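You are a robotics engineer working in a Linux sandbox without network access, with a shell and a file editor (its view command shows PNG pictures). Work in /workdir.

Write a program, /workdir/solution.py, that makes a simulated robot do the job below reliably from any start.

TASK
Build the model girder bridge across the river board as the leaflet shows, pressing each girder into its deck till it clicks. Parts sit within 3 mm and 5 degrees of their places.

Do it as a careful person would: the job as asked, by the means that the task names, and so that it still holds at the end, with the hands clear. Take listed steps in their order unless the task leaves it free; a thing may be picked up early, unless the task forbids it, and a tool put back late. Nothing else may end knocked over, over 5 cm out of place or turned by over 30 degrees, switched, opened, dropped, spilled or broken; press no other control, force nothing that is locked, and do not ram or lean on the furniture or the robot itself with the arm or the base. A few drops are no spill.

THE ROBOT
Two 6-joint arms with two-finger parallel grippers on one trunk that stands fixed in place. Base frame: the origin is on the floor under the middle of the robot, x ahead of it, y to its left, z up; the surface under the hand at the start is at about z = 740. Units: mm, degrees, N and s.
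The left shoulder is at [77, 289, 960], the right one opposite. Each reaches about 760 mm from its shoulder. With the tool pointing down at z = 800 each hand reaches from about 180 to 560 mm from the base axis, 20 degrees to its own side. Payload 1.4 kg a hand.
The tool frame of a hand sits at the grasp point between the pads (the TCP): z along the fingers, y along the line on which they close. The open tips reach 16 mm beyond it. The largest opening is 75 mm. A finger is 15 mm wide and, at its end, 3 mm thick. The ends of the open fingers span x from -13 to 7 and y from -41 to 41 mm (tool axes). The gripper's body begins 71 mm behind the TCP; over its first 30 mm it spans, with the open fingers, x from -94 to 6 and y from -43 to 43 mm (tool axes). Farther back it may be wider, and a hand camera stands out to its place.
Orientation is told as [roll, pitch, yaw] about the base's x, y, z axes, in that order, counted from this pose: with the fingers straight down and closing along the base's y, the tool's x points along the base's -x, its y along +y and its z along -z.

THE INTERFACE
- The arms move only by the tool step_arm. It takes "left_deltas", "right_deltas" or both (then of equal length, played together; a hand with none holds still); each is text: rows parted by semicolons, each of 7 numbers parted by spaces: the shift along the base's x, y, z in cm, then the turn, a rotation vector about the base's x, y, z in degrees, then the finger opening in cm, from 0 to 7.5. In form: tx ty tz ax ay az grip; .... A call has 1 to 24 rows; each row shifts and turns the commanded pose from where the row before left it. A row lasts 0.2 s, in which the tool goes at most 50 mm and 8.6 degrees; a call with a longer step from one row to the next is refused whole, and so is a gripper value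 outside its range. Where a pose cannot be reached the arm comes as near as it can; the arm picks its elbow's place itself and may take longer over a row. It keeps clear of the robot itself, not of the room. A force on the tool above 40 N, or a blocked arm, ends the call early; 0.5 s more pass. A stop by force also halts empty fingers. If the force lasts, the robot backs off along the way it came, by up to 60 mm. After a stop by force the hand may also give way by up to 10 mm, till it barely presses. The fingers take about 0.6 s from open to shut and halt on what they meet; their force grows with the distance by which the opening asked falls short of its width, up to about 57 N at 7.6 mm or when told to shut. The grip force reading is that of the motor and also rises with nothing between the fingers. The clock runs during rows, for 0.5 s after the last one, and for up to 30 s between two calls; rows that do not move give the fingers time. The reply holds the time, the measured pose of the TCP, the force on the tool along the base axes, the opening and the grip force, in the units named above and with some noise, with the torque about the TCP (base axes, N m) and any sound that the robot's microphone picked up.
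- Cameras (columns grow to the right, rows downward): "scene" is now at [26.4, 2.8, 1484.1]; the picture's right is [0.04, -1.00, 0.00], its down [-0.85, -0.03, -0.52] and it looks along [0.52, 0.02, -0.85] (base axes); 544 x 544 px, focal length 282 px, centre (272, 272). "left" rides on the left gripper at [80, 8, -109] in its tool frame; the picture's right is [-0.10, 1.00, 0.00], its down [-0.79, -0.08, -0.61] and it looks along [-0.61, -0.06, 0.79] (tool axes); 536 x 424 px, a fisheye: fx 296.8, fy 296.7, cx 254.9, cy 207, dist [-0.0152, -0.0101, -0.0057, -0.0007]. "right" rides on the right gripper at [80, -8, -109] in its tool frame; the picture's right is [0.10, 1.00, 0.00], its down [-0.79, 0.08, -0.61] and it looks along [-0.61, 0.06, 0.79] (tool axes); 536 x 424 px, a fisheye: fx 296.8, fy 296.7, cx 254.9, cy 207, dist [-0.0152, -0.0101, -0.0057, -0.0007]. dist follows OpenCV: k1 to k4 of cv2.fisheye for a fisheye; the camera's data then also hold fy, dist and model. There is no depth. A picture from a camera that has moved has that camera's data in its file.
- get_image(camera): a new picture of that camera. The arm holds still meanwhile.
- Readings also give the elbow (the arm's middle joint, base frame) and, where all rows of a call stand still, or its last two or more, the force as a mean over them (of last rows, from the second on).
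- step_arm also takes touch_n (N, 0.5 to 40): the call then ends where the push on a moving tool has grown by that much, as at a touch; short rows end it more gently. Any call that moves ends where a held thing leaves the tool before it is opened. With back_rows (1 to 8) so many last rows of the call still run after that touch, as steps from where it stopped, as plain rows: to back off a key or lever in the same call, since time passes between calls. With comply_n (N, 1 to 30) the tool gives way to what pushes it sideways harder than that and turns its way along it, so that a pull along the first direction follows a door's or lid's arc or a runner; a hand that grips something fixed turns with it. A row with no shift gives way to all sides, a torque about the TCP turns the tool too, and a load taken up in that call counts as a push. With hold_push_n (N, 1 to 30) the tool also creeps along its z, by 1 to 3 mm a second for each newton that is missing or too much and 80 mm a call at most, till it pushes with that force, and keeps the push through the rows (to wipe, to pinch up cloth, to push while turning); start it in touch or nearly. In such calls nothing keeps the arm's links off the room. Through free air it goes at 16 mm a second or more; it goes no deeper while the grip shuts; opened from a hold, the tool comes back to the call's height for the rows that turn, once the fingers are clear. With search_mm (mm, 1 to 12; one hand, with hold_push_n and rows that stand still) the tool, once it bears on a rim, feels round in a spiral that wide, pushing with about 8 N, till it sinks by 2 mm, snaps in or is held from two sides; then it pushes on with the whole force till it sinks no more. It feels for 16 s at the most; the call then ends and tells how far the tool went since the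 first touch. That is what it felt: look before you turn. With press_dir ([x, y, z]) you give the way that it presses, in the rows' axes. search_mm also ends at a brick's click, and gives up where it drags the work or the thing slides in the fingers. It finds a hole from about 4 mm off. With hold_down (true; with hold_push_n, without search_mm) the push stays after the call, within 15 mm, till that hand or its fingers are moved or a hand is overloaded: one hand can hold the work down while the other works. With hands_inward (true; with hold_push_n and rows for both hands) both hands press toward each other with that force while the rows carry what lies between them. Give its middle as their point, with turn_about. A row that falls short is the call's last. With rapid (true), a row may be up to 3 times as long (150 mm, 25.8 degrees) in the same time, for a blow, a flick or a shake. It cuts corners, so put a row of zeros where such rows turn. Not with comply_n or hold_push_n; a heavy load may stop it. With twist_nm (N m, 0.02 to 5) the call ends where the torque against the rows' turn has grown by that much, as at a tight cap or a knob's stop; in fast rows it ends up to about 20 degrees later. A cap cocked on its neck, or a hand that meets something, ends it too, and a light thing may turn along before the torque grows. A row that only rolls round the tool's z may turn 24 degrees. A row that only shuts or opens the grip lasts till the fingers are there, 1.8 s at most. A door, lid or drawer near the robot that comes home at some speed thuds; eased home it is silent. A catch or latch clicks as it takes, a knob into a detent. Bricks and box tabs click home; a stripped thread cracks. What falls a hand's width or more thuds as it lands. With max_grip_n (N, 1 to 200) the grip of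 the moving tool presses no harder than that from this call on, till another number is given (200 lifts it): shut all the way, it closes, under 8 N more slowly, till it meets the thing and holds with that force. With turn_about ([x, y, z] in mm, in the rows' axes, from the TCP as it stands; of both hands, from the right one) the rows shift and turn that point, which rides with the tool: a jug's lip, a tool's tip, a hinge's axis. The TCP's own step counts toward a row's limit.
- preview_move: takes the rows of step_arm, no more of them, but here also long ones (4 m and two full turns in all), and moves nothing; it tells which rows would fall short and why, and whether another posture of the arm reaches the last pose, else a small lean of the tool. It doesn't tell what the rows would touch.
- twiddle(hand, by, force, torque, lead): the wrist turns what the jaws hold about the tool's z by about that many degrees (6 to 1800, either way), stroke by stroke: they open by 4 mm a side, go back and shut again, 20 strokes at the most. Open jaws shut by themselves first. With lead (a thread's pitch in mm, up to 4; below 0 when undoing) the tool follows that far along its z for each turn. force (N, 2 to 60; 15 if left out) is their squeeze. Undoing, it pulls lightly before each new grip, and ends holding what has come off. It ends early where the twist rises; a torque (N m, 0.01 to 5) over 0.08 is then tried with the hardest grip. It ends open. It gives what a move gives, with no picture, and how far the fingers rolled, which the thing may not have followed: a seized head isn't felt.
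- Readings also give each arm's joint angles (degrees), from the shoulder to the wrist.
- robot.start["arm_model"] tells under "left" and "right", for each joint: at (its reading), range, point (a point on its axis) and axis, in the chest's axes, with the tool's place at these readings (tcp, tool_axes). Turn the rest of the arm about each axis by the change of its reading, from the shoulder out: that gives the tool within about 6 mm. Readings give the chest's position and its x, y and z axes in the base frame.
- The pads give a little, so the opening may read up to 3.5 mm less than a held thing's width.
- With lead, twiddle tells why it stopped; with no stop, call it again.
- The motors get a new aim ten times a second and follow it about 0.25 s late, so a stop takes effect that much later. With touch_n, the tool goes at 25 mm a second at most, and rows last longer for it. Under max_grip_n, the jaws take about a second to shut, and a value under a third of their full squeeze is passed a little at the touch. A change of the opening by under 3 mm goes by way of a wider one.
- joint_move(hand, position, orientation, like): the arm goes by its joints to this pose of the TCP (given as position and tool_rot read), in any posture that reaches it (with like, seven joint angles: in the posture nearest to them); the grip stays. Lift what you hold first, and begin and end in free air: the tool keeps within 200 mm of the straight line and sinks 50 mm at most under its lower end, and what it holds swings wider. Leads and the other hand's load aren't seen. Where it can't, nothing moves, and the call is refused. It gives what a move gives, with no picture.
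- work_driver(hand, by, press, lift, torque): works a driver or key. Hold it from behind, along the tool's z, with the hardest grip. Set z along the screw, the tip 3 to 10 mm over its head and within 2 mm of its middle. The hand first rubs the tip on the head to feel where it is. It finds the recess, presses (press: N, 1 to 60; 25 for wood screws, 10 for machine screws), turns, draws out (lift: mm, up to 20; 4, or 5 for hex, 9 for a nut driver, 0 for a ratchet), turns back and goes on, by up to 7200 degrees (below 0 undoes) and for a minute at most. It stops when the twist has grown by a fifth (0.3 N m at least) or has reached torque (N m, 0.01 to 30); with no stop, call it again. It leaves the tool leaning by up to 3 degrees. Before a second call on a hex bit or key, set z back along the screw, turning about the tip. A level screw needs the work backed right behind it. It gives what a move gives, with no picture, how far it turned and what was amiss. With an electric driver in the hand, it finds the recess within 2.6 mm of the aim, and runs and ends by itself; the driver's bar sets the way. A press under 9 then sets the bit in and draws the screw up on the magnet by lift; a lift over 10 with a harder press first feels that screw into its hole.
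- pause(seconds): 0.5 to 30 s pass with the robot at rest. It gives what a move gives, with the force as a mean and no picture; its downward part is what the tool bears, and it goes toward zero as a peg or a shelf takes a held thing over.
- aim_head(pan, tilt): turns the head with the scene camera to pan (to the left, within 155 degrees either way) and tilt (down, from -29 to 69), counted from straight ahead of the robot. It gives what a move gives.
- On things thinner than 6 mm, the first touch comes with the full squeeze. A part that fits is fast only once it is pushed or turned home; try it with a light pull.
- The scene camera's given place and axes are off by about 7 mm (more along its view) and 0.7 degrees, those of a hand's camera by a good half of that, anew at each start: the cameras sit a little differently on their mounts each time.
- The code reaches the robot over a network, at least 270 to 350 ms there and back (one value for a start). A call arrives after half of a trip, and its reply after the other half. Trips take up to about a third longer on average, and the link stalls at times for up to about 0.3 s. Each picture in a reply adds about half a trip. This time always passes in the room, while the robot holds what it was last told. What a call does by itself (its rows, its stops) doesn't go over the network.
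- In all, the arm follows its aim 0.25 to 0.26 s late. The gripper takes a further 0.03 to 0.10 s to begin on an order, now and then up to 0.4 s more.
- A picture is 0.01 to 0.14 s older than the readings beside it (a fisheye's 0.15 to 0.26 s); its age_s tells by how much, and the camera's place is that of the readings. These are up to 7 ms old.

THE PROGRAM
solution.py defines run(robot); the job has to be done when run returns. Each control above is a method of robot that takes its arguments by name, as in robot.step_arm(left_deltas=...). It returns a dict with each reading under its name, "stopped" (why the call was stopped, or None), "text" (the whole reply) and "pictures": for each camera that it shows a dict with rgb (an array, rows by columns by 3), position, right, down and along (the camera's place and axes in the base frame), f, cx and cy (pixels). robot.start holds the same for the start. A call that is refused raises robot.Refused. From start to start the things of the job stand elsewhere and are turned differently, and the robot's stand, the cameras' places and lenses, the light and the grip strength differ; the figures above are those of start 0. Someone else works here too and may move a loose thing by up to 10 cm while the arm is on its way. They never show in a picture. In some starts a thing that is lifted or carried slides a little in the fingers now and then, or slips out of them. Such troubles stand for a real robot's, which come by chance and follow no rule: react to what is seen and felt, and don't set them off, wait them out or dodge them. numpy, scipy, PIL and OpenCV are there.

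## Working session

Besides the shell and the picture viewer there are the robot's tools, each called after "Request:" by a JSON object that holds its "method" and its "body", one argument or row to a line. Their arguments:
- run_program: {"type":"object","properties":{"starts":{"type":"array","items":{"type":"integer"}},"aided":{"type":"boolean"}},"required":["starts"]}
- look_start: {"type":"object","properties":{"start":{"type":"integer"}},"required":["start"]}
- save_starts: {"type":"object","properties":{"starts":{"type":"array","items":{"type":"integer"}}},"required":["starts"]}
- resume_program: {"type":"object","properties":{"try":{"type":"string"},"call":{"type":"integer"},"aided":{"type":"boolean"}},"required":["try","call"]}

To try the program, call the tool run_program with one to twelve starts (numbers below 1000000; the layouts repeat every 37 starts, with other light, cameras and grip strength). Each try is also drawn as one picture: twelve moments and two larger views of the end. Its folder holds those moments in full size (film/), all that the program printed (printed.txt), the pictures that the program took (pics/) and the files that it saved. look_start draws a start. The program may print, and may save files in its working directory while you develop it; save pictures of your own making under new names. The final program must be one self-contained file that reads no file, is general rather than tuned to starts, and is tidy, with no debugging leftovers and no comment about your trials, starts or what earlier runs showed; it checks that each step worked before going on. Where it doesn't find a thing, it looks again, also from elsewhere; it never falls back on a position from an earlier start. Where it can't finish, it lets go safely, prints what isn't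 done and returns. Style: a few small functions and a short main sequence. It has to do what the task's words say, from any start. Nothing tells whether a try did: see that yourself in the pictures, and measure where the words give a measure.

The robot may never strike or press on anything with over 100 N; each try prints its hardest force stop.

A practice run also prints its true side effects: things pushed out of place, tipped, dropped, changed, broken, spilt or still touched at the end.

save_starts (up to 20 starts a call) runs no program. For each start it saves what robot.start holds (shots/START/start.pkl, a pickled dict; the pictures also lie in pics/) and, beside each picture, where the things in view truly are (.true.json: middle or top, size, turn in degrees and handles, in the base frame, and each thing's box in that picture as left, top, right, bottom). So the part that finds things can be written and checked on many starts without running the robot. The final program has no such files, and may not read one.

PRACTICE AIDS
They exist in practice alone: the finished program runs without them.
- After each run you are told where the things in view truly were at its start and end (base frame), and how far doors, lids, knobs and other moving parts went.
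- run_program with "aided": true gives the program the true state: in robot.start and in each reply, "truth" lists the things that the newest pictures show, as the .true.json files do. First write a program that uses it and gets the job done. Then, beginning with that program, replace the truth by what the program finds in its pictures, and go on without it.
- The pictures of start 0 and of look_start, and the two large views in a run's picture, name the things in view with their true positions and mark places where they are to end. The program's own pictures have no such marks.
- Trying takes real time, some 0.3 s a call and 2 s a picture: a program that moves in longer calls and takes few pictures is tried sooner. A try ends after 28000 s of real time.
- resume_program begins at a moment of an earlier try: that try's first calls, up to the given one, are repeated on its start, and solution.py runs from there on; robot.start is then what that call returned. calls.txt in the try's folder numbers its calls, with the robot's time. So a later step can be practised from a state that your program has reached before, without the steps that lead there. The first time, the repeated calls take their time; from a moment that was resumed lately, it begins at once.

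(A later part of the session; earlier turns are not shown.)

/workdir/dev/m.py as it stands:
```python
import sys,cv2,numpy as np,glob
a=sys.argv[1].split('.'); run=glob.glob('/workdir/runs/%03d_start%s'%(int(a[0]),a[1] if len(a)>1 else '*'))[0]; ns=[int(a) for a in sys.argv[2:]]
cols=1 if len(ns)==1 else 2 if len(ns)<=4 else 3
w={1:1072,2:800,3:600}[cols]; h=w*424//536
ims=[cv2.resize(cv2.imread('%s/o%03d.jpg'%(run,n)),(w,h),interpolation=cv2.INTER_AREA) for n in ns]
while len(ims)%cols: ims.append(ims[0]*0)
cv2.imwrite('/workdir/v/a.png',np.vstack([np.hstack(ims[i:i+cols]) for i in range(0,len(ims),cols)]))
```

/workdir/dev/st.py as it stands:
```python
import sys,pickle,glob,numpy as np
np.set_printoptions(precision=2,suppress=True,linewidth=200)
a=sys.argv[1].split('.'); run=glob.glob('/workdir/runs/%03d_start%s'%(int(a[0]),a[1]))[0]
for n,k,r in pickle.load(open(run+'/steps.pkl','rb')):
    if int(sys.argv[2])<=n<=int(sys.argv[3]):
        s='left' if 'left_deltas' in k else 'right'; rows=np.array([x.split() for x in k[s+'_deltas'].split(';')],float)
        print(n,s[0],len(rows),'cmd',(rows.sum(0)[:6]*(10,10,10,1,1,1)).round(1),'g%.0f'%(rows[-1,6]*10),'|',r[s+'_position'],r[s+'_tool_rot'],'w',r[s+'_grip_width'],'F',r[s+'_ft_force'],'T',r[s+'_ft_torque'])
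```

```bash
cd /workdir && sed -n 236,345p runs/029_start6/log.txt | cut -c1-170; python dev/st.py 029.6 286 304 | cut -c1-200
```

```text
  move right 274 calls 1 miss [-1.2 -1.2 -3.4 -0.3 0.5 0] F [-7.2 -3.8 -1.4] q3 -46
  #276 river board ok 0.71/205 0.71/205 0.71/205 d[0.1 0 0 0 0 0.1] err[8.2 -3.9 0.5 -0.7]
  #276 deck ok 0.68/179 0.68/177 0.68/179 d[1.1 0.2 1.7 0 -0.2 0] err[6.7 -3.5 -0.2 -1.1]
   miss 276 [0.4 -0.4 0.7 0 0.1 -0.3] [4 2.2 5.2]
   settle 0 True [-0.3 0.2]
  #281 river board ok 0.70/450 0.71/451 0.70/450 d[0 -0.1 0 0 0 0] err[8.1 -3.9 0.5 -0.7]
  #281 deck ok 0.71/242 0.71/242 0.71/243 d[0 0 0 0 0 0] err[6.4 -3.2 0.8 -1.1]
   miss 281 [0.2 -0.1 0.7 -0.1 -0.2 -0.4] [-0.2 0.5 -1.9]
== install deck [0 92 76] call 281 t 551.8 cpu 140
  take deck left 144 1.6 [0 15 12.5] [0 -0.9 0.5] [0 -0.5 -0.9]
  swing right 284 at [270 -440 975] miss [1.1 -1.1 -2.6 -0.3 0.3 -0.6] q [-35 4 11 73 2 0]
  swing left 287 at [417.7 228.6 816.7] miss [-0.9 0 1.7 -0.5 0.1 0.3] q [6 35 19 41 -26 -78]
  #288 deck ok 0.70/181 0.70/181 0.70/181 0.58/92 0.54/65 0.57/65 0.70/181 0.70/181 0.54/60 d[0.9 -0.8 1.2 -0.2 -0.1 0.2] err[9.5 -1.6 0.5 -0.6]
  move left 289 calls 1 miss [-1.2 -1 -0.5 -0.2 0.2 -0.2] F [0.6 0.4 1.6] q3 22
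  #290 deck ok 0.70/217 0.70/218 0.71/200 d[-0.1 -1.3 0.3 -0.2 -0.1 -0.2] err[9.5 -1.7 0.5 -0.6]
  move left 291 calls 1 miss [0.6 0.4 -0.5 0 0.1 0] F [-0.1 0.3 1.7] q3 23
  #292 deck ok 0.66/172 0.66/172 0.66/172 d[0.3 -0.8 -0.2 -0.1 -0.2 -0.1] err[9.5 -1.7 0.4 -0.7]
  move left 293 calls 1 miss [1 0.1 0.2 -0.1 -0.1 0] F [-2.2 -0.8 1.1] q3 23
  #296 deck ok 0.62/158 0.62/158 0.62/158 d[0.4 -0.1 0.1 0 0 -0.1] err[8.9 -1 0.2 -0.7]
   STOP 298 stopped in row 8 (left hand): the held thing left the tool; the commanded pose is now the measured one
Trying again: the left arm was stopped in row 8 (left hand): the held thing left the tool; the commanded pose is now the measured one.
   TRUTH [([535.0, -13.0, 823.0], -90.0, 0), ([526.0, 177.0, 833.0], -91.0, 0)]
  swing right 306 at [270 -440 975] miss [0.1 -0.2 -1.1 -0.4 0 -0.4] q [-35 4 11 73 2 0]
  swing left 309 at [480.9 199.3 1006.9] miss [0.5 -0.3 1.8 0.1 -0.6 0] q [-15 17 -8 53 4 0]
  #310 river board ok 0.58/309 0.58/309 0.58/310 d[0.6 -1 -0.4 0.2 -0.2 -0.1] err[8 -4.1 0.5 -0.6]
  #310 deck NO 0.17/-201 0.17/-200 0.22/-161 0.46/6 0.47/10 0.52/27 0.45/4 0.46/5 0.45/2 d[0 0 0 0 0 0] err
   TRUTH [([535.0, -13.0, 823.0], -90.0, 0), ([526.0, 177.0, 833.0], -91.0, 0)]
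== install deck [0 92 76] call 310 t 609.1 cpu 147
  swing left 312 at [454.7 158 916.5] miss [0 -0.6 -2.6 -0.4 0.4 0.8] q [-23 25 -3 52 16 -35]
  #313 river board ok 0.64/526 0.64/525 0.64/526 d[0.1 -0.2 -0.9 0 0 -0.2] err[8.1 -4.1 0.5 -0.7]
  #313 deck ok 0.16/-84 0.50/24 0.51/29 0.58/46 0.50/23 0.48/13 0.56/39 d[70.3 -21.6 -136.7 -1.4 -14.1 -3.2] err[87.1 -5.3 -63.8 -3]
  swing left 315 at [552.6 195 869.9] miss [-1.7 0.9 0.4 -0.1 0.1 -0.8] q [-12 37 -7 31 -5 16]
  #316 river board ok 0.49/196 0.49/197 0.49/196 d[1.2 0.9 0.8 0 -0.2 0.2] err[7.9 -3.9 0.4 -0.6]
  #316 deck NO 0.39/-26 0.22/-130 0.23/-112 0.29/-78 0.24/-103 0.29/-71 0.30/-69 d[0 0 0 0 0 0] err
  swing left 318 at [383.1 187.4 930.8] miss [0.9 0.9 2.7 0.3 0 0.8] q [-20 15 8 58 6 -16]
  #319 river board ok 0.66/408 0.66/408 0.66/408 d[-0.5 -1.5 -0.8 0 0 -0.3] err[7.9 -4 0.4 -0.6]
  #319 deck ok 0.46/8 0.53/32 0.53/32 0.56/36 0.56/42 0.52/23 0.58/44 d[7.3 12 2.2 3.2 5.3 4.1] err[94.9 6.4 -61.6 0.6]
  swing left 321 at [556.6 188.8 872.1] miss [0 -0.3 -1.4 -0.3 0.1 -0.8] q [-14 37 -8 31 4 0]
  #322 river board ok 0.41/87 0.41/88 0.41/88 d[1.5 1 0 -0.1 -0.1 0.1] err[7.9 -3.8 0.4 -0.6]
  #322 deck NO 0.37/-38 0.17/-169 0.28/-96 0.16/-72 0.00/-6 0.35/-46 0.19/-153 d[0 0 0 0 0 0] err
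  swing left 324 at [562.6 293.1 897.1] miss [-2.5 -1.6 -1 0.2 0.4 0.1] q [3 43 -24 55 -23 57]
  #325 river board ok 0.56/217 0.56/217 0.56/218 d[1 0 0.3 0 -0.1 0] err[8 -3.8 0.4 -0.7]
  #325 deck NO 0.11/-157 0.15/-52 0.15/-49 0.21/-47 0.29/-25 0.14/-65 0.15/-30 d[0 0 0 0 0 0] err
  swing left 327 at [431.9 37 897.1] miss [0.9 0.4 1.7 0.2 -0.1 0.5] q [-42 33 -9 51 29 -57]
  #328 river board ok 0.72/747 0.72/748 0.72/748 d[1.1 -1.4 0.1 -0.1 -0.1 -0.2] err[8 -3.8 0.4 -0.7]
  #328 deck ok 0.39/-10 0.53/19 0.53/18 0.31/-27 0.44/0 0.46/5 0.31/-25 d[20.9 32.7 6.1 -0.9 -0.7 -0.1] err[115.5 39.3 -55.7 0.6]
  swing left 330 at [578.7 201.1 878] miss [-2.3 1.2 -1.2 0 0.3 -0.4] q [-14 43 -19 38 13 -16]
  #331 river board NO 0.16/-76 0.16/-76 0.16/-73 d[0 0 0 0 0 0] err
  #331 deck NO 0.22/-152 0.30/-49 0.37/-43 0.20/-133 0.28/-39 0.33/-43 0.20/-149 d[0 0 0 0 0 0] err
  swing left 333 at [464.6 244.7 916.5] miss [1.7 0.1 2 0.1 -0.1 0.8] q [-10 23 2 51 15 -35]
  #334 river board ok 0.55/254 0.55/255 0.55/255 d[1.6 2 -0.3 0.1 0 0.2] err[7.8 -3.7 0.3 -0.7]
  #334 deck ok 0.29/-57 0.55/46 0.51/29 0.55/43 0.50/25 0.60/52 0.52/31 d[-35.2 -49.6 -6.2 -2.7 -1.2 -4.2] err[80.1 -9.8 -61.9 -3.1]
  swing left 336 at [567.2 193.4 881.4] miss [-1.2 -2.3 -1.5 0 0.3 -1] q [-12 51 -37 59 -8 32]
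  #337 river board ok 0.45/119 0.45/119 0.46/120 d[-0.6 -1.5 0.6 -0.1 -0.1 -0.2] err[7.7 -3.6 0.2 -0.7]
  #337 deck NO 0.15/-146 0.14/-146 0.18/-121 0.27/-79 0.15/-129 0.16/-99 0.19/-107 d[0 0 0 0 0 0] err
  swing left 339 at [360.7 129.4 916.5] miss [-0.5 0.4 2 0 -0.1 0.9] q [-31 9 20 42 3 1]
  #340 river board ok 0.66/496 0.67/499 0.67/500 d[-0.5 -1 -0.6 0 0 -0.1] err[7.6 -3.6 0.2 -0.7]
  #340 deck ok 0.38/-15 0.54/21 0.45/1 0.55/22 0.47/8 0.49/11 0.38/-10 d[35.7 15.1 1.1 -2.9 2.4 -8.1] err[116 5.8 -60.9 -10.7]
  swing left 342 at [588.7 219.5 872.8] miss [1.2 1.7 -2.1 0.1 -0.2 -0.6] q [-7 46 -24 43 -14 33]
  #343 river board ok 0.45/112 0.45/112 0.45/112 d[0.9 0.2 0.3 -0.1 -0.1 0] err[7.5 -3.5 0.2 -0.7]
  #343 deck NO 0.22/-161 0.14/-122 0.14/-94 0.13/-140 0.12/-122 0.12/-109 0.14/-115 d[0 0 0 0 0 0] err
  swing left 345 at [518.6 60.6 897.1] miss [-0.1 -0.6 1.7 -0.2 0.1 0.9] q [-32 43 -24 48 22 -35]
  #346 river board ok 0.61/514 0.61/513 0.61/514 d[0.8 -0.9 1 -0.1 -0.2 -0.2] err[7.5 -3.5 0.2 -0.7]
  #346 deck ok 0.30/-59 0.47/12 0.49/23 0.41/-10 0.46/11 0.52/32 0.42/-6 d[-37.5 15.7 4.3 -0.9 -9.6 5.4] err[77.3 21.2 -57.1 -5.5]
  swing left 348 at [541.7 219.1 876.5] miss [-1.3 -0.5 -1 0 0 -1] q [-9 33 -2 30 -5 16]
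  #349 river board ok 0.54/240 0.54/240 0.54/239 d[0.3 -0.5 0.6 0 -0.1 0.1] err[7.4 -3.8 0.1 -0.7]
  #349 deck NO 0.38/-33 0.29/-73 0.34/-53 0.29/-56 0.29/-76 0.24/-89 0.23/-81 d[0 0 0 0 0 0] err
  swing left 351 at [387.4 275.3 930.8] miss [-0.2 2.4 -1.8 0.2 0.3 0.8] q [-5 12 11 57 6 -16]
  #352 river board ok 0.64/354 0.64/354 0.64/355 d[-0.2 1.1 -1.6 0.2 0.1 0.1] err[7.4 -3.8 0.1 -0.7]
  #352 deck NO 0.36/-16 0.46/2 0.51/11 0.52/9 0.50/8 0.39/-6 0.54/10 d[0 0 0 0 0 0] err
  swing left 354 at [548 267.4 916.5] miss [0.4 -1.1 0.1 0.1 0.1 -0.1] q [-5 41 -26 57 10 -17]
  #355 river board ok 0.32/13 0.32/14 0.33/16 d[-0.8 -0.4 -0.2 0.1 0.1 -0.1] err[7.5 -3.9 0.1 -0.8]
  #355 deck NO 0.25/-94 0.24/-93 0.37/-33 0.37/-27 0.24/-72 0.18/-108 0.36/-30 d[0 0 0 0 0 0] err
  swing left 357 at [306.3 279.6 916.5] miss [0.3 -0.7 1.9 -0.4 -0.1 -0.6] q [-4 -10 37 53 -15 62]
  #358 river board ok 0.66/312 0.66/314 0.66/313 d[-0.8 0.1 -1.6 0 0.2 0] err[7.5 -3.9 0.1 -0.8]
  #358 deck NO 0.30/-29 0.06/-7 0.08/-7 0.09/-22 0.04/-43 0.07/-59 0.20/-51 d[0 0 0 0 0 0] err
  swing left 360 at [270 440 975] miss [-1.6 1.1 0.4 0.2 0.1 0.7] q [33 3 13 75 3 1]
  swing right 362 at [449.7 -32.3 916] miss [1.2 0.4 -1 0.2 -0.1 0.4] q [36 35 -18 52 -5 20]
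  #363 river board ok 0.68/675 0.68/676 0.68/675 d[0.1 0 -0.5 0 0 -0.2] err[7.5 -3.9 0.1 -0.8]
  #363 deck ok 0.47/6 0.30/-22 0.20/-85 0.32/-17 0.22/-53 0.22/-59 0.23/-53 d[-0.7 -0.7 2.6 1 0.3 1.6] err[76.7 20.3 -54.4 -4.3]
  swing right 365 at [270 -440 975] miss [0.1 -0.2 2.4 0.2 -0.4 0.2] q [-35 5 11 72 1 1]
  swing left 367 at [544.3 169.2 879.2] miss [1.1 -0.2 -1.9 -0.3 0 -0.1] q [-20 38 -13 41 21 -32]
  #368 river board ok 0.47/149 0.48/150 0.48/149 d[0.8 -0.4 0.2 0 -0.2 0] err[7.4 -3.9 0 -0.8]
  #368 deck ok 0.44/0 0.23/-59 0.34/-53 0.21/-76 0.35/-52 0.33/-63 0.47/16 d[-4.1 -37.3 -2.7 3 -8.9 4] err[71.8 -17.2 -57.8 -1.7]
  take deck left 195 33.1 [0 55 12.5] [0 1 0] [0.4 0 -0.9]
  swing left 372 at [572.2 217.4 832.3] miss [-38.6 3.9 -31.2 -0.3 10.9 0.1] q [-17 40 -1 16 12 81]
  #373 deck NO 0.09/-134 0.09/-133 0.11/-129 0.12/-162 0.16/-197 0.11/-179 0.16/-192 0.13/-179 0.25/-68 d[0 0 0 0 0 0] err
  #373 deck NO 0.09/-102 0.09/-98 0.10/-96 d[0 0 0 0 0 0] err
Trying again: the deck is not where it was.
   TRUTH [([535.0, -13.0, 823.0], -90.0, 0), ([652.0, 180.0, 747.0], -98.0, 180)]
  swing left 378 at [557.8 210.9 875.7] miss [-0.4 -1.3 -2.5 -0.6 0.3 0] q [-7 42 -19 48 -20 51]
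  #379 river board ok 0.54/120 0.55/124 0.55/126 d[0.4 0.7 0.8 -0.2 -0.2 0.2] err[7.7 -3.4 -0.1 -0.6]
  #379 deck NO 0.10/-139 0.09/-141 0.12/-142 0.19/-142 0.21/-131 0.15/-122 0.13/-169 0.14/-105 0.18/-152 d[0 0 0 0 0 0] err
   TRUTH [([535.0, -13.0, 823.0], -90.0, 0), ([652.0, 180.0, 747.0], -98.0, 180)]
== install deck [0 92 76] call 379 t 769.8 cpu 195
  swing left 381 at [542.9 204.8 916.5] miss [-0.3 -0.4 0.8 1.1 -0.1 0.2] q [-12 41 -27 56 2 1]
  #382 river board ok 0.69/433 0.69/432 0.69/433 d[-0.3 -1.1 0.5 0 -0.1 -0.2] err[7.7 -3.5 -0.1 -0.6]
  #382 deck NO 0.09/-185 0.17/-111 0.17/-91 0.16/-109 0.17/-102 0.17/-72 0.20/-94 d[0 0 0 0 0 0] err
  swing left 384 at [485.9 272.6 916.5] miss [2.1 0 0.5 -0.4 -0.1 -0.7] q [-3 28 -6 57 -13 54]
  #385 river board ok 0.66/397 0.66/394 0.66/393 d[0 0.8 -0.1 -0.1 0.1 -0.1] err[7.7 -3.4 -0.1 -0.7]
  #385 deck NO 0.09/-100 0.21/-101 0.17/-111 0.16/-116 0.19/-104 0.18/-109 0.15/-104 d[0 0 0 0 0 0] err
  swing left 387 at [553.8 180.4 897.1] miss [-0.7 -1.5 -2.2 0 0.6 0.4] q [-11 39 -17 44 -16 38]
  #388 river board ok 0.64/246 0.64/244 0.64/245 d[0.5 -2 0.1 -0.1 -0.1 0] err[7.7 -3.5 -0.1 -0.6]
  #388 deck NO 0.12/-171 0.15/-107 0.19/-128 0.16/-124 0.16/-138 0.14/-108 0.16/-141 d[0 0 0 0 0 0] err
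  swing left 390 at [431.9 37 897.1] miss [-0.3 1.7 0.2 0.3 -0.1 0.3] q [-42 34 -10 52 29 -57]
  #391 river board ok 0.75/817 0.75/818 0.75/819 d[0.8 -1 0 -0.1 -0.1 -0.1] err[7.8 -3.5 -0.1 -0.7]
  #391 deck NO 0.16/-48 0.18/-79 0.28/-30 0.20/-65 0.26/-43 0.32/-20 0.22/-51 d[0 0 0 0 0 0] err
  swing left 393 at [515.3 292.3 897.1] miss [-0.4 0.6 0.5 -0.1 0.2 -0.5] q [-2 24 8 29 4 0]
  #394 river board ok 0.65/250 0.65/250 0.66/251 d[1.2 1.6 -0.5 0 0 0.3] err[7.8 -3.4 -0.1 -0.6]
  #394 deck NO 0.16/-133 0.17/-60 0.19/-49 0.16/-61 0.17/-55 0.15/-89 0.17/-80 d[0 0 0 0 0 0] err
286 l 24 cmd [-42.1 176.4 -99.4 -33.2  75.9  88.1] g67 | [408.2, 211.3, 832.0] [-8.1, 21.3, 71.2] w 67.1 F [-1.8, -0.7, 0.6] T [0.08, 0.02, 0.0]
287 l 7 cmd [ -4.2  15.4 -25.7  -3.2   8.2  11. ] g67 | [403.5, 227.1, 806.9] [0.3, 26.3, 85.4] w 67.1 F [-1.7, -0.9, 0.7] T [0.0, 0.07, -0.02]
289 l 4 cmd [ -0.5 -14.6 -21.7  -0.7  -0.1   0.6] g67 | [404.1, 213.5, 785.6] [-0.1, 26.7, 86.0] w 67.1 F [0.6, 0.4, 1.6] T [0.07, 0.06, -0.04]
291 l 3 cmd [ -1.5 -13.2 -19.3  -0.4   0.1  -0.3] g67 | [402.1, 200.1, 766.7] [-0.2, 27.0, 85.6] w 67.1 F [-0.1, 0.3, 1.7] T [0.05, 0.03, -0.02]
293 l 2 cmd [ 0.8 -0.3 -0.7 -0.1 -0.  -0.1] g67 | [402.0, 199.7, 765.8] [-0.1, 27.0, 85.6] w 67.1 F [-2.2, -0.8, 1.1] T [0.02, 0.01, -0.03]
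294 l 5 cmd [0. 0. 0. 0. 0. 0.] g0 | [403.3, 199.0, 765.1] [-0.1, 27.3, 85.7] w 57.6 F [-0.7, -0.6, 0.8] T [0.04, -0.02, -0.05]
295 l 4 cmd [ 0.   0.2 27.9  0.   0.   0. ] g0 | [402.4, 199.1, 790.8] [0.0, 27.3, 85.8] w 57.6 F [-0.4, 0.1, -3.0] T [-0.03, -0.05, -0.02]
298 l 8 cmd [128.2 -17.9  67.4   0.1   0.3   1.1] g0 | [532.4, 180.8, 861.7] [0.1, 27.4, 86.8] w 34.4 F [1.8, 0.9, -0.6] T [-0.02, 0.01, 0.01]
299 r 2 cmd [-0.4  0.3 -0.1  0.1  0.1  0. ] g73 | [271.7, -443.9, 977.6] [1.6, -2.3, -34.7] w 73.4 F [-0.6, -0.1, 1.1] T [0.02, -0.01, 0.01]
300 r 5 cmd [0. 0. 0. 0. 0. 0.] g75 | [271.7, -443.9, 977.6] [1.6, -2.3, -34.7] w 73.4 F [0.6, -0.7, 0.5] T [-0.01, 0.0, -0.03]
301 r 4 cmd [ 0.  -0.1 35.   0.  -0.  -0. ] g75 | [272.0, -444.0, 1012.8] [1.6, -2.6, -34.7] w 73.4 F [-1.4, 1.6, -1.5] T [-0.05, 0.02, -0.02]
302 l 2 cmd [-0.2 -0.2 -0.2  0.   0.1 -0. ] g0 | [532.1, 180.6, 861.5] [0.2, 27.4, 86.8] w 0.0 F [1.6, 0.5, 0.6] T [0.01, 0.01, -0.02]
303 l 5 cmd [0. 0. 0. 0. 0. 0.] g16 | [532.1, 180.7, 861.5] [0.2, 27.4, 86.9] w 15.8 F [0.5, -0.6, 0.8] T [-0.02, 0.01, -0.04]
304 l 6 cmd [ 0.1 28.  47.4 -0.   0.2 -0.1] g16 | [531.4, 207.9, 909.4] [0.4, 27.5, 86.9] w 15.8 F [-3.5, -0.9, -0.8] T [-0.02, 0.0, 0.01]
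```

```bash
cd /workdir && cat src/10_geometry.py src/30_pictures.py src/40_filter.py; cat dev/hooks.py
```

```text
"""Builds the model girder bridge.

One filter holds the places of all parts and the errors of both arms and all cameras; every picture refines it by
matching the edges of the parts' known shapes. Lengths are in mm, angles in degrees. The frame of a part has x across
the bridge, y along it and z up from the middle of its foot.
"""
import itertools
from contextlib import suppress
from functools import lru_cache

import cv2
import numpy as np
from numpy.linalg import inv, norm
from scipy.linalg import block_diag
from scipy.ndimage import gaussian_filter1d
from scipy.spatial import ConvexHull
from scipy.spatial.transform import Rotation

TABLE = 740.
SIGNS = (-1, 1)
DOWN = np.diag([-1., 1, -1])
RANDOM = np.random.default_rng(0)


class Trouble(Exception):
    """A step did not work."""


# ---------------------------------------------------------------- geometry

def spin(axes, angles):
    return Rotation.from_euler(axes, angles, degrees=True).as_matrix()


def pose(shift=(0, 0, 0), turn=np.eye(3)):
    """A pose as a 4 x 4 matrix, or a stack of them."""
    result = np.zeros(np.broadcast_shapes(np.shape(shift)[:-1], turn.shape[:-2]) + (4, 4))
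    result[..., :3, :3], result[..., :3, 3], result[..., 3, 3] = turn, shift, 1
    return result


def flat(x, y, z, yaw=0):
    return pose((x, y, z), spin('z', yaw))


def raised(place, height):
    return pose((0, 0, height)) @ place


def carry(place, points):
    return np.asarray(points, float) @ place[:3, :3].T + place[:3, 3]


def unit(vectors):
    return vectors / (norm(vectors, axis=-1, keepdims=True) + 1e-12)


def yaw_of(place):
    return np.degrees(np.arctan2(place[1, 0], place[0, 0]))


def twist(change):
    return pose(change[:3], Rotation.from_rotvec(change[3:], degrees=True).as_matrix())


def gap(start, end):
    """The shift and the rotation vector, in the outer axes, that lead from one pose to the other."""
    turn = Rotation.from_matrix(end[:3, :3] @ start[:3, :3].T).as_rotvec(degrees=True)
    return np.r_[end[:3, 3] - start[:3, 3], turn]


def backed(tool, way):
    return tool @ pose((0, 0, -way))


def grid(*values):
    return np.array(list(itertools.product(*values)), float)


def adjoint(place):
    """Turns a small motion in a frame's own axes into one about the outer origin."""
    turn = place[:3, :3]
    return np.block([[turn, np.radians(np.cross(place[:3, 3], turn.T)).T], [np.zeros((3, 3)), turn]])


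# ---------------------------------------------------------------- pictures

def camera_pose(picture):
    axes = np.array([picture['right'], picture['down'], picture['along']]).T
    return pose(picture['position'], Rotation.from_matrix(axes).as_matrix())


def sample(image, pixels):
    pixels = pixels.astype(np.float32)
    return cv2.remap(image, pixels[..., 0], pixels[..., 1], cv2.INTER_LINEAR, borderMode=cv2.BORDER_REPLICATE)


def likeness(colours, paint):
    """From 0 to 1: how well colours suit a material, in more or less shade."""
    mean, spread = COLOURS[paint, :3] + .2 * SHADE, COLOURS[paint, 4:7]
    offset, shade = (colours[..., :3] - mean) / spread, .35 * SHADE / spread
    deviation = (offset ** 2).sum(-1) - (offset * shade).sum(-1) ** 2 / (1 + (shade ** 2).sum(-1))
    return (1 + deviation / 6) ** -2.5


class View:
    """A picture with its lens, the place of its camera and its colours as measured against the table top."""

    def __init__(self, picture, camera, covers=()):
        self.lens, self.camera, self.place = picture, camera, camera.pose()
        self.centre = np.array([picture['cx'], picture['cy']])
        self.focal = np.array([picture['f'], picture.get('fy', picture['f'])])
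        self.bend = [*picture['dist'][::-1], 1] if 'dist' in picture else None
        self.rgb = cv2.GaussianBlur(picture['rgb'].astype(np.float32), (0, 0), .6)
        self.hidden = self.blind_spots(covers)
        logs, bright = np.log(self.rgb + 3), np.log(self.rgb.mean(2) + 3)
        grain = cv2.GaussianBlur(np.abs(bright - cv2.medianBlur(bright, 5)), (0, 0), 2.5)
        self.colours = np.dstack([logs[..., 0] - logs[..., 1], logs[..., 2] - logs[..., 1], bright, np.log(grain + 1e-3)])
        camera.tint = self.table_tint() if camera.tint is None else camera.tint
        self.colours -= np.float32([*camera.tint, np.percentile(bright[~self.hidden], 70), 0])

    def cover(self, mask, corners):
        """Marks the pixels of a convex shape whose corners are given in the camera's axes."""
        if corners[:, 2].min() > 0:
            cv2.fillConvexPoly(mask, cv2.convexHull(self.pixels(corners).round().astype(np.int32)), 1)

    def blind_spots(self, covers):
        """The pixels outside the lens's circle or behind the given solids of the camera's own hand."""
        hidden = np.zeros(self.rgb.shape[:2], np.uint8)
        hidden[[0, -1]] = hidden[:, [0, -1]] = 1
        hidden[cv2.blur(self.rgb.max(2), (3, 3)) < 6] = 1
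        for solid in covers:
            self.cover(hidden, carry(inv(self.camera.local), solid.corners))
        if self.bend:
            hidden[int(self.pixels(carry(inv(self.camera.local), (6.5, 0, -52)))[1]):] = 1
        return cv2.dilate(hidden, np.ones((7, 7), np.uint8)) > 0

    def table_tint(self):
        """The colour of the table top that best explains the picture, along with the colours of the boards on it."""
        rows, columns = np.nonzero(~self.hidden & (self.colours[..., 2] > 4.2) & (self.colours[..., 2] < 5.5))
        x, y, _ = self.ground(np.c_[columns, rows], TABLE).T
        tints = cv2.blur(self.colours, (3, 3))[rows, columns, :2][(x > 330) & (x < 750) & (np.abs(y) < 650)]
        tries = grid(np.arange(-.13, .21, .007), np.arange(-.29, .05, .007))
        deviations = (norm((tints[::30] - tries[:, None] - colour[:2]) / colour[4:6], axis=-1) for colour in COLOURS[1:5])
        return tries[sum(np.sqrt(np.exp(-deviation ** 2 / 2).sum(1)) for deviation in deviations).argmax()]

    def pixels(self, points):
        """Projects points given in the camera's axes."""
        radius = np.hypot(points[..., :1], points[..., 1:2]) + 1e-9
        if self.bend:
            angle = np.arctan2(radius, points[..., 2:])
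            scale = angle * np.polyval(self.bend, np.minimum(angle, 1.3) ** 2) / radius
        else:
            scale = 1 / np.maximum(points[..., 2:], 1e-3)
        return self.centre + self.focal * scale * points[..., :2]

    def project(self, points):
        return self.pixels(carry(inv(self.place), points))

    def rays(self, pixels):
        offset = (pixels - self.centre) / self.focal
        angle = radius = norm(offset, axis=-1, keepdims=True) + 1e-9
        for _ in range(8):
            angle = radius / np.polyval(self.bend, np.minimum(angle, 1.3) ** 2) if self.bend else np.arctan(radius)
        return np.concatenate([offset * np.sin(angle) / radius, np.cos(angle)], -1) @ self.place[:3, :3].T

    def ground(self, pixels, height):
        rays = self.rays(pixels)
        return self.place[:3, 3] + rays * (height - self.place[2, 3]) / np.minimum(rays[:, 2:], -1e-3)

    def index(self, pixels):
        column, row = np.moveaxis(np.clip(pixels + .5, 0, np.array(self.hidden.shape[::-1]) - 1).astype(int), -1, 0)
        return row, column

    def odds(self, bodies):
        """Per pixel and material: the odds of that material against any. The bodies' own pixels tell nothing."""
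        deviation = (((self.colours[:, :, None] - COLOURS[:, :4]) / COLOURS[:, 4:]) ** 2).sum(-1)
        density = (1 + deviation / 6) ** -5 / COLOURS[:, 4:].prod(-1)
        blank = self.hidden.astype(np.uint8)
        for body in [body for body in bodies if body.parent is not self.camera.parent]:
            for solid in body.solids:
                self.cover(blank, carry(inv(self.place) @ body.pose(), solid.corners))
        return np.where(blank[..., None], .6, density / density.mean(-1, keepdims=True)).astype(np.float32)

    def outline(self, body, bodies):
        """The visible points of a body where two materials meet, with their normals in the picture and the materials."""
        place = body.pose()
        points = carry(place, body.points)
        pixels = self.project(points)
        along = self.project(points + .1 * body.steps @ place[:3, :3].T) - pixels
        thinned = np.arange(len(points)) * .618 % 1 < norm(along, axis=1) * 10 / 3
        keep = thinned & ~self.hidden[self.index(pixels)]
        points, pixels, normals = points[keep], pixels[keep], unit(along[keep]) @ [[0, 1], [-1, 0]]
        eye = self.place[:3, 3]
        depth, paint, _ = cast(eye, self.rays(np.vstack([pixels - .03 * normals, pixels + .03 * normals])), bodies)
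        paint = paint.reshape(2, -1).T
        keep = (np.abs(depth.reshape(2, -1).min(0) - norm(points - eye, axis=1)) < .6) & (paint[:, 0] != paint[:, 1])
        return points[keep], normals[keep], paint[keep]

    def edges(self, points, normals, paint, reach):
        """Along each normal, in half pixels: where edges lie, and how well each suits the expected materials."""
        offsets = np.arange(-reach - 3, reach + 3.1, .5)
        lines = self.project(points)[:, None] + offsets[:, None] * normals[:, None]
        aside = (normals @ [[0, 1.5], [-1.5, 0]])[:, None]
        left, middle, right = (sample(self.rgb, lines + i * aside) for i in (-1, 0, 1))
        mean = (left + middle + right) / 3
        across, along = (np.sqrt(g.mean(-1) ** 2 + 3 * ((g - g.mean(-1, keepdims=True)) ** 2).sum(-1))
                         for g in (np.gradient(mean, .5, axis=1), (right - left) / 3))
        before, after = np.roll(across, 1, 1), np.roll(across, -1, 1)
        peak = (across > before) & (across >= after) & ~self.hidden[self.index(lines)]
        offsets = offsets + peak * .25 * (after - before) / np.maximum(2 * across - before - after, 1e-6)
        sharp = across ** 2 / (across ** 2 + 2 * along ** 2 + (.02 * (mean.mean(-1) + 12)) ** 2)
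        colours = (sample(self.colours, lines + .7 * aside) + sample(self.colours, lines - .7 * aside)) / 2
        suits = [np.where(side > 0, likeness(colours, side), 1) for side in (paint[:, :1], paint[:, 1:])]
        proper, swapped = (np.prod([np.maximum(np.roll(suit, 3 * i, 1), np.roll(suit, 5 * i, 1))
                                    for suit, i in zip(suits, order)], axis=0) for order in ((1, -1), (-1, 1)))
        return offsets[:, 6:-6], (peak * sharp * proper / np.sqrt(proper + swapped + 1e-9))[:, 6:-6]


# ---------------------------------------------------------------- the filter

class Frame:
    """A pose that rides on a parent frame and is known to within some spread."""

    def __init__(self, world, parent, local, spread):
        self.world, self.parent, self.local = world, parent, local
        self.slot = np.arange(len(spread)) + len(world.cov)
        world.cov = block_diag(world.cov, np.diag(np.square(spread)))
        world.frames.append(self)

    def pose(self):
        return self.parent.pose() @ self.local if self.parent else self.local

    def motions(self):
        """How the frame moves with each of its own unknowns."""
        return adjoint(self.pose())

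    def jacobian(self):
        result = self.parent.jacobian() if self.parent else np.zeros((6, len(self.world.cov)))
        result[:, self.slot] += self.motions()
        return result

    def correct(self, change):
        self.local = self.local @ twist(change)

    def loosen(self, spread):
        self.world.cov[self.slot, self.slot] += np.square(spread)

    def attach(self, parent, spread, local=None):
        """Puts the frame on another parent: where it is, or at the given place."""
        if local is None:
            local = inv(parent.pose()) @ self.pose() if parent else self.pose()
        self.parent, self.local = parent, local
        self.world.cov[self.slot] = self.world.cov[:, self.slot] = 0
        self.loosen(spread)


class Camera(Frame):
    tint = None


class Body(Frame):
    """A thing with a shape. It counts in pictures and in plans once it is known."""

    def __init__(self, world, name, solids, parent=None):
        super().__init__(world, parent, np.eye(4), np.zeros(6))
        self.name, self.solids, self.known = name, solids, parent is not None
        self.points, self.steps = edge_points(solids, 2.5)


def rough_fit(slopes, strength, reach, prior):
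    """A random search, from coarse to fine, for the change that brings most outline points onto edges."""
    some = RANDOM.permutation(len(slopes))[:300]
    _, gains, ways = np.linalg.svd(slopes[some], full_matrices=False)
    ways, gains = ways[:9], gains[:9] / np.sqrt(len(some))
    slopes, prior = slopes[some] @ ways.T, ways @ prior
    mean, cov = np.zeros(len(ways)), np.diag(np.minimum(1, reach / 3 / (gains + 1e-9)) ** 2)
    for blur in np.geomspace(max(reach / 5, 1.2), 1.2, 6):
        tries = np.vstack([mean, RANDOM.multivariate_normal(mean, cov, 1200, method='cholesky')])
        reward = np.log(.15 + 5 * blur * gaussian_filter1d(strength[some], 2 * blur, axis=1, mode='constant'))
        at = np.clip(2 * (tries @ slopes.T + reach) + .5, 0, strength.shape[1] - 1).astype(int)
        score = .3 * reward[np.arange(len(some)), at].sum(1) - .5 * ((tries - prior) ** 2).sum(1)
        best = tries[np.argsort(-score)[:40]]
        mean, cov = best[:10].mean(0), 1.2 * np.cov(best.T) + .05 * cov
    return mean @ ways


def fine_fit(slopes, offsets, strength, reach, prior, change, fuzz):
    """Draws each outline point to the edges near it. Gives the change, its covariance and each point's support."""
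    for window in np.geomspace(min(reach / 2, 3), max(reach / 8, .6), 6):
        pull = strength * np.exp(-.5 * ((offsets - (slopes @ change)[:, None]) / window) ** 2)
        total = pull.sum(1) + 1e-12
        support = total / (total + .15)
        weighted = slopes.T * support / (4 * window ** 2 + fuzz ** 2)
        cov = inv(np.eye(len(prior)) + weighted @ slopes)
        change = cov @ (prior + weighted @ ((pull * offsets).sum(1) / total))
    return change, cov, support


class World:
    """All frames, and the joint covariance of their errors."""

    def __init__(self):
        self.frames, self.cov = [], np.zeros((0, 0))

    def bodies(self):
        return [frame for frame in self.frames if isinstance(frame, Body) and frame.known]

    def state(self):
        return self.cov.copy(), [(frame.parent, frame.local) for frame in self.frames]

    def restore(self, state):
        self.cov = state[0].copy()
        for frame, (parent, local) in zip(self.frames, state[1]):
            frame.parent, frame.local = parent, local

    def linearise(self, view, bodies):
        """The outline points of the bodies, and how they move across their edges with each unknown."""
        view.place, own, rows = view.camera.pose(), view.camera.jacobian(), []
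        scene = list(dict.fromkeys(self.bodies() + bodies))
        for body in bodies:
            points, normals, paint = view.outline(body, scene)
            pixels = view.project(points)
            slope = np.stack([((view.project(points + step) - pixels) * normals).sum(1) * 10 for step in .1 * np.eye(3)], 1)
            slopes = np.hstack([slope, np.radians(np.cross(points, slope))]) @ (body.jacobian() - own)
            rows.append((points, normals, paint, slopes, .25 * norm(slope, axis=1)))
        return [np.concatenate(column) for column in zip(*rows)]

    def match(self, view, bodies, least=.4):
        """Refines the filter by the bodies' edges in a view, if a large enough share of them fits.

        Gives the number of fitting points beyond that share.
        """
        before = self.state()
        values, vectors = np.linalg.eigh(self.cov)
        root = (vectors * np.sqrt(np.abs(values)))[:, values > 1e-7]
        prior, reach = np.zeros(root.shape[1]), None
        for _ in range(5):
            points, normals, paint, slopes, fuzz = self.linearise(view, bodies)
            if len(points) < 15:
                self.support = np.zeros(15)
                break
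            slopes = slopes @ root
            reach = reach or int(np.clip(2.5 * np.percentile(norm(slopes, axis=1), 80), 4, 60))
            offsets, strength = view.edges(points, normals, paint, reach)
            change = rough_fit(slopes, strength, reach, prior) if reach > 5 else np.zeros(len(prior))
            change, cov, self.support = fine_fit(slopes, offsets, strength, reach, prior, change, fuzz)
            for frame in self.frames:
                frame.correct(root[frame.slot] @ change)
            prior, self.cov = prior - change, root @ cov @ root.T
            if reach == 2:
                break
            reach = max(2, (reach + 2) // 3)
        merit = (self.support - least).sum()
        if merit <= 0:
            self.restore(before)
        view.place = view.camera.pose()
        return merit
# ================= dev hooks
import pickle as _pk, time as _time, os as _os
np.set_printoptions(precision=2,suppress=True,linewidth=200,formatter={'float':lambda v:('%.1f'%v).replace('-0.0','0').replace('.0','')})
class D: steps=[]; truth={}; calls=0; n=0; views=[]; t=0; view=None; cheat=False; site=None; t0=_time.process_time(); log=[]; draw=True
NAMES={'river board':'river board','rack':'girder board','tray':'deck board','abutment':'stone abutment','footing':'pointed pier footing','pier':'stone pier','deck':'bridge deck','girder':'lattice girder','bracing':'top bracing'}
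_logf=open('log.txt','w'); _print=print
def print(*a,**k): _print(*a,**k,file=_logf,flush=True)
class Spy:
    def __init__(s,robot): s.r=robot; s.start=robot.start; s.Refused=robot.Refused
    def __getattr__(s,name):
        def call(**k):
            r=getattr(s.r,name)(**k); D.calls+=1; D.t=r.get('t',D.t)
            if r.get('truth'): D.truth=r['truth']
            if r.get('stopped'): print('   STOP',D.calls,r['stopped'])
            extra=[l for l in r['text'].split('\n') if not l.startswith(('t:','left_','right_','chest','head','taken','left joints','right joints','stops so far','every row','stopped in'))]
            if name=='step_arm': D.steps.append((D.calls,k,{a:b for a,b in r.items() if a not in('pictures','text','truth')}))
            if extra: print('   TEXT',D.calls,extra)
            return r
        return call
def true_poses(name):
    out=[]
    for t in D.truth:
        if t['name']==NAMES[name]:
            out.append(flat(*t['centre'][:2],t['foot_top_z'][0],t['yaw']+90))
    return out
def overlay(view):
    site=D.site; im=cv2.resize(np.clip(view.lens['rgb']*min(2.,200/np.percentile(view.lens['rgb'],95)),0,255).astype('u1'),None,fx=2,fy=2,interpolation=cv2.INTER_CUBIC)
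    for pts,col in getattr(view,'marks',[]):
        for u,v in pts:
            cv2.circle(im,(int((u*2+.5)*8),int((v*2+.5)*8)),7,col,-1,cv2.LINE_AA,3)
    cv2.putText(im,'%d %s'%(view.no,getattr(view,'said','')),(5,im.shape[0]-8),0,.6,(255,255,0),2)
    cv2.imwrite('o%03d.jpg'%view.no,im[...,::-1],[1,85])
_vinit=View.__init__
def _init(s,picture,camera,covers=()):
    _vinit(s,picture,camera,covers); s.no=D.calls; s.marks=[]; s.said=''
    if not D.calls: s.no=900+D.n; D.n+=1
    s.rec=dict(no=s.no,picture=picture,place=s.place,local=camera.local,tint=camera.tint,truth=D.truth,fits=[],arm=getattr(camera.parent,'name',None),joints=getattr(camera.parent,'joints',None),width=getattr(camera.parent,'width',None))
    D.views.append(s.rec)
View.__init__=_init
_match=World.match
def _m(s,view,bodies,least=.4):
    q=_match(s,view,bodies,least); D.log.append('%.2f/%d'%(s.support.mean(),q)); return q
World.match=_m
def terr(part):
    P=part.pose(); best=None
    for t in D.truth:
        if t['name']==NAMES[part.name]:
            c=carry(P,np.mean([np.min([s.low for s in part.solids],0),np.max([s.high for s in part.solids],0)],0)); d=c-t['centre']
            if best is None or norm(d)<norm(best[:3]): best=np.r_[d,(yaw_of(P)-t['yaw'])%180-90].round(1)
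    return best
_choose=choose
def choose(site,view,b,options,least):
    D.log=[]; before=inv(view.camera.pose())@b.pose(); C=view.camera.pose()
    ok=_choose(site,view,b,options,least); view.place=view.camera.pose(); after=inv(view.place)@b.pose()
    print('  #%d %s %s %s d%s err%s'%(view.no,b.name,'ok' if ok else 'NO',' '.join(D.log),gap(C@before,C@after).round(1),terr(b) if ok else ''))
    bodies=b.group(); view.rec['place']=view.place; view.rec['fits'].append((b.name,ok,[(x.name,x.pose()) for x in bodies])); view.rec['bodies']=[(x.name,x.pose()) for x in dict.fromkeys(site.bodies()+[b]*ok)]
    if D.draw:
        for x in bodies if ok or b.known else []: view.marks.append((view.project(view.outline(x,list(dict.fromkeys(site.bodies()+bodies)))[0]),(0,255,0) if ok else (255,0,255)))
        view.said+=' %s%s'%(b.name[:5],'' if ok else '?'); overlay(view)
    return ok
_move=Arm.move
def _mv(s,tool,*a,**k):
    c=D.calls; r=_move(s,tool,*a,**k); print('  move',s.name,D.calls,'calls',D.calls-c,'miss',gap(s.pose(),tool).round(1),'F',s.force,'q3 %.0f'%s.joints[2]); return r
Arm.move=_mv
_swing=Arm.swing
def _sw(s,tool,*a,**k):
    r=_swing(s,tool,*a,**k); print('  swing',s.name,D.calls,'at',tool[:3,3],'miss',gap(s.pose(),tool),'q',s.joints.round(0)); return r
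Arm.swing=_sw
_sinit=Site.__init__
def _si(s,robot): _sinit(s,robot); D.site=s
Site.__init__=_si
_run=run
def run(robot):
    robot=Spy(robot); _pk.dump(robot.start,open('start.pkl','wb'))
    try: (globals().get('trial') or _run)(robot)
    except Exception as e:
        import traceback; print(traceback.format_exc()); _print('ENDED',repr(e)[:150])
    finally:
        for v in D.views: v['picture']=dict(v['picture'],rgb=cv2.imencode('.jpg',v['picture']['rgb'],[1,96])[1])
        _pk.dump(D.views,open('views.pkl','wb')); _pk.dump(D.steps,open('steps.pkl','wb')); _print('calls',D.calls,'t',D.t,'cpu %.0f'%(_time.process_time()-D.t0))
        if D.site:
            for a in D.site.arms: print(a.name,gap(a.foot,a.parent.pose()),a.local,gap(a.bracket,a.camera.local))

_install=install
def install(site,name,base,seat):
    print('== install',name,seat[:3,3],'call',D.calls,'t',D.t,'cpu %.0f'%(_time.process_time()-D.t0)); return _install(site,name,base,seat)

class Abort(Exception): pass
_recover=recover; D.troubles=0
def recover(site):
    D.troubles+=1
    print('   TRUTH',[(t['centre'],t['yaw'],t['tilt']) for t in D.truth if t['name']==NAMES[site.part.name]])
    if D.troubles>7 or D.calls>1400: raise Abort('too many troubles')
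    _recover(site)
    print('   TRUTH',[(t['centre'],t['yaw'],t['tilt']) for t in D.truth if t['name']==NAMES[site.part.name]])
_search=search; D.lost=0
def search(site,parts):
    _search(site,parts)
    if not all(p.known for p in parts):
        D.lost+=1; print('   LOST',[p.name for p in parts if not p.known])
        if D.lost>1: raise Abort('not found')

_cheapest=cheapest
def cheapest(site,part,costs):
    arm,g=_cheapest(site,part,costs); G=part.kind.grasps[g]
    print('  take',part.name,arm.name,g,costs.min().round(1),carry(G,PAD),*(part.pose()@G)[:3,:3].T[[0,2]]); return arm,g
_miss=Landing.miss
def _ms(s,eyes):
    m=_miss(s,eyes); print('   miss',D.calls,m,s.arm.force); return m
Landing.miss=_ms
_settle=Landing.settle
def _st(s,n):
    r=_settle(s,n); print('   settle',n,r,s.aim); return r
Landing.settle=_st
_drag=drag
def drag(site,arm,board,goal):
    c=D.calls; _drag(site,arm,board,goal); print('   dragged',board.name,'goal %.0f'%goal,board.pose()[:3,3],'yaw %.1f'%yaw_of(board.pose()),'calls',D.calls-c,arm.rest-arm.joints,arm.force,arm.pose()[:3,3])
_withdraw=withdraw
def withdraw(site):
    import sys
    if sys.exc_info()[0] is None: _withdraw(site)
    _print('troubles',D.troubles,'seated',sum(p.seated for ps in site.parts.values() for p in ps))
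```

```bash
cd /workdir && python dev/m.py 029.6 296 310 313 319 328 373 379 382 && sed -n 345,420p runs/029_start6/log.txt | grep -v swing | cut -c1-150 | tail -30
```

```text
  #432 river board ok 0.67/142 0.67/142 0.67/141 d[0.7 3.2 -0.7 0.2 -0.1 0.3] err[7.9 -3.5 -0.1 -0.6]
  #432 deck NO 0.15/-86 0.16/-59 0.18/-44 0.23/-34 0.18/-48 0.17/-89 0.17/-69 d[0 0 0 0 0 0] err
  #435 river board ok 0.62/238 0.62/240 0.62/241 d[0.5 -0.2 -1.6 0.1 0 -0.1] err[7.9 -3.7 -0.1 -0.7]
  #435 deck NO 0.22/-5 0.21/-57 0.26/-37 0.27/-39 0.24/-53 0.19/-66 0.24/-43 d[0 0 0 0 0 0] err
  #438 river board ok 0.72/437 0.72/438 0.72/437 d[-1.8 -1.8 -1.7 0 0.2 -0.2] err[8 -3.7 -0.1 -0.7]
  #438 deck NO 0.24/-72 0.06/-48 0.23/-7 0.04/-55 0.03/-37 0.24/-3 0.00/-6 d[0 0 0 0 0 0] err
  #441 river board ok 0.64/189 0.64/190 0.65/191 d[-1.3 1 -1.9 0.2 0.2 0] err[7.9 -3.7 -0.1 -0.7]
  #441 deck NO 0.23/-32 0.12/-26 0.27/-38 0.09/-38 0.31/-19 0.19/-11 0.22/-63 d[0 0 0 0 0 0] err
  #446 river board ok 0.71/346 0.71/347 0.71/347 d[0.7 1.2 0.1 -0.1 -0.2 0] err[7.9 -3.6 -0.1 -0.8]
  #446 deck NO 0.00/-6 0.22/-58 0.23/-56 0.21/-59 0.17/-56 0.20/-40 0.19/-57 d[0 0 0 0 0 0] err
  #449 river board ok 0.74/743 0.74/744 0.74/745 d[0.6 -0.8 0.5 -0.1 -0.1 0] err[7.9 -3.6 -0.1 -0.8]
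  #449 deck NO 0.19/-58 0.19/-139 0.18/-61 0.11/-92 0.24/-47 0.17/-69 0.20/-53 d[0 0 0 0 0 0] err
  #454 river board ok 0.64/275 0.64/276 0.64/276 d[-1.4 -2.2 -1.5 0 0.1 -0.3] err[8.1 -3.9 -0.1 -0.8]
  #454 deck NO 0.00/-6 0.28/-18 0.27/-6 0.34/-4 0.22/-18 0.27/-6 0.29/-12 d[0 0 0 0 0 0] err
  #459 river board ok 0.71/442 0.71/442 0.71/442 d[-1.4 0.6 -1.8 0 0.2 0.1] err[8.1 -3.8 -0.1 -0.8]
  #459 deck NO 0.09/-13 0.21/-83 0.18/-96 0.07/-30 0.17/-89 0.15/-110 0.16/-84 d[0 0 0 0 0 0] err
  #462 river board ok 0.74/419 0.74/418 0.74/418 d[0.8 -2.1 -0.8 -0.1 0.1 -0.2] err[8.1 -3.9 -0.1 -0.7]
  #462 deck NO 0.00/-6 0.00/-6 0.10/-99 0.00/-6 0.00/-6 0.22/-5 0.00/-6 d[0 0 0 0 0 0] err
  #467 river board ok 0.83/61 0.83/61 0.83/63 d[-3.1 -0.1 -2.8 0.1 0.4 -0.1] err[8.1 -3.9 -0.1 -0.7]
  #467 deck NO 0.00/-6 0.15/-52 0.14/-58 0.16/-39 0.12/-51 0.09/-117 0.11/-110 d[0 0 0 0 0 0] err
  #470 river board ok 0.68/327 0.67/325 0.68/326 d[0.2 0.9 -1 -0.1 0.1 0.2] err[8.2 -3.9 -0.1 -0.7]
  #470 deck NO 0.12/-26 0.25/-9 0.19/-18 0.24/-12 0.19/-28 0.15/-64 0.12/-82 d[0 0 0 0 0 0] err
   LOST ['deck']
Trying again: no deck was found.
   TRUTH [([535.0, -13.0, 823.0], -90.0, 0), ([652.0, 180.0, 747.0], -98.0, 180)]
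  #473 river board ok 0.66/466 0.67/469 0.67/468 d[0.5 1.9 0.8 0.1 -0.1 0.3] err[8 -3.7 -0.1 -0.6]
  #473 deck NO 0.10/-212 0.16/-123 0.14/-133 0.15/-129 0.20/-112 0.17/-123 0.18/-117 d[0 0 0 0 0 0] err
   TRUTH [([535.0, -13.0, 823.0], -90.0, 0), ([652.0, 180.0, 747.0], -98.0, 180)]
== install deck [0 92 76] call 473 t 987.8 cpu 245
  #476 river board ok 0.65/401 0.65/402 0.65/402 d[0.2 -0.8 1.2 -0.1 -0.2 -0.1] err[8 -3.7 -0.1 -0.6]
```

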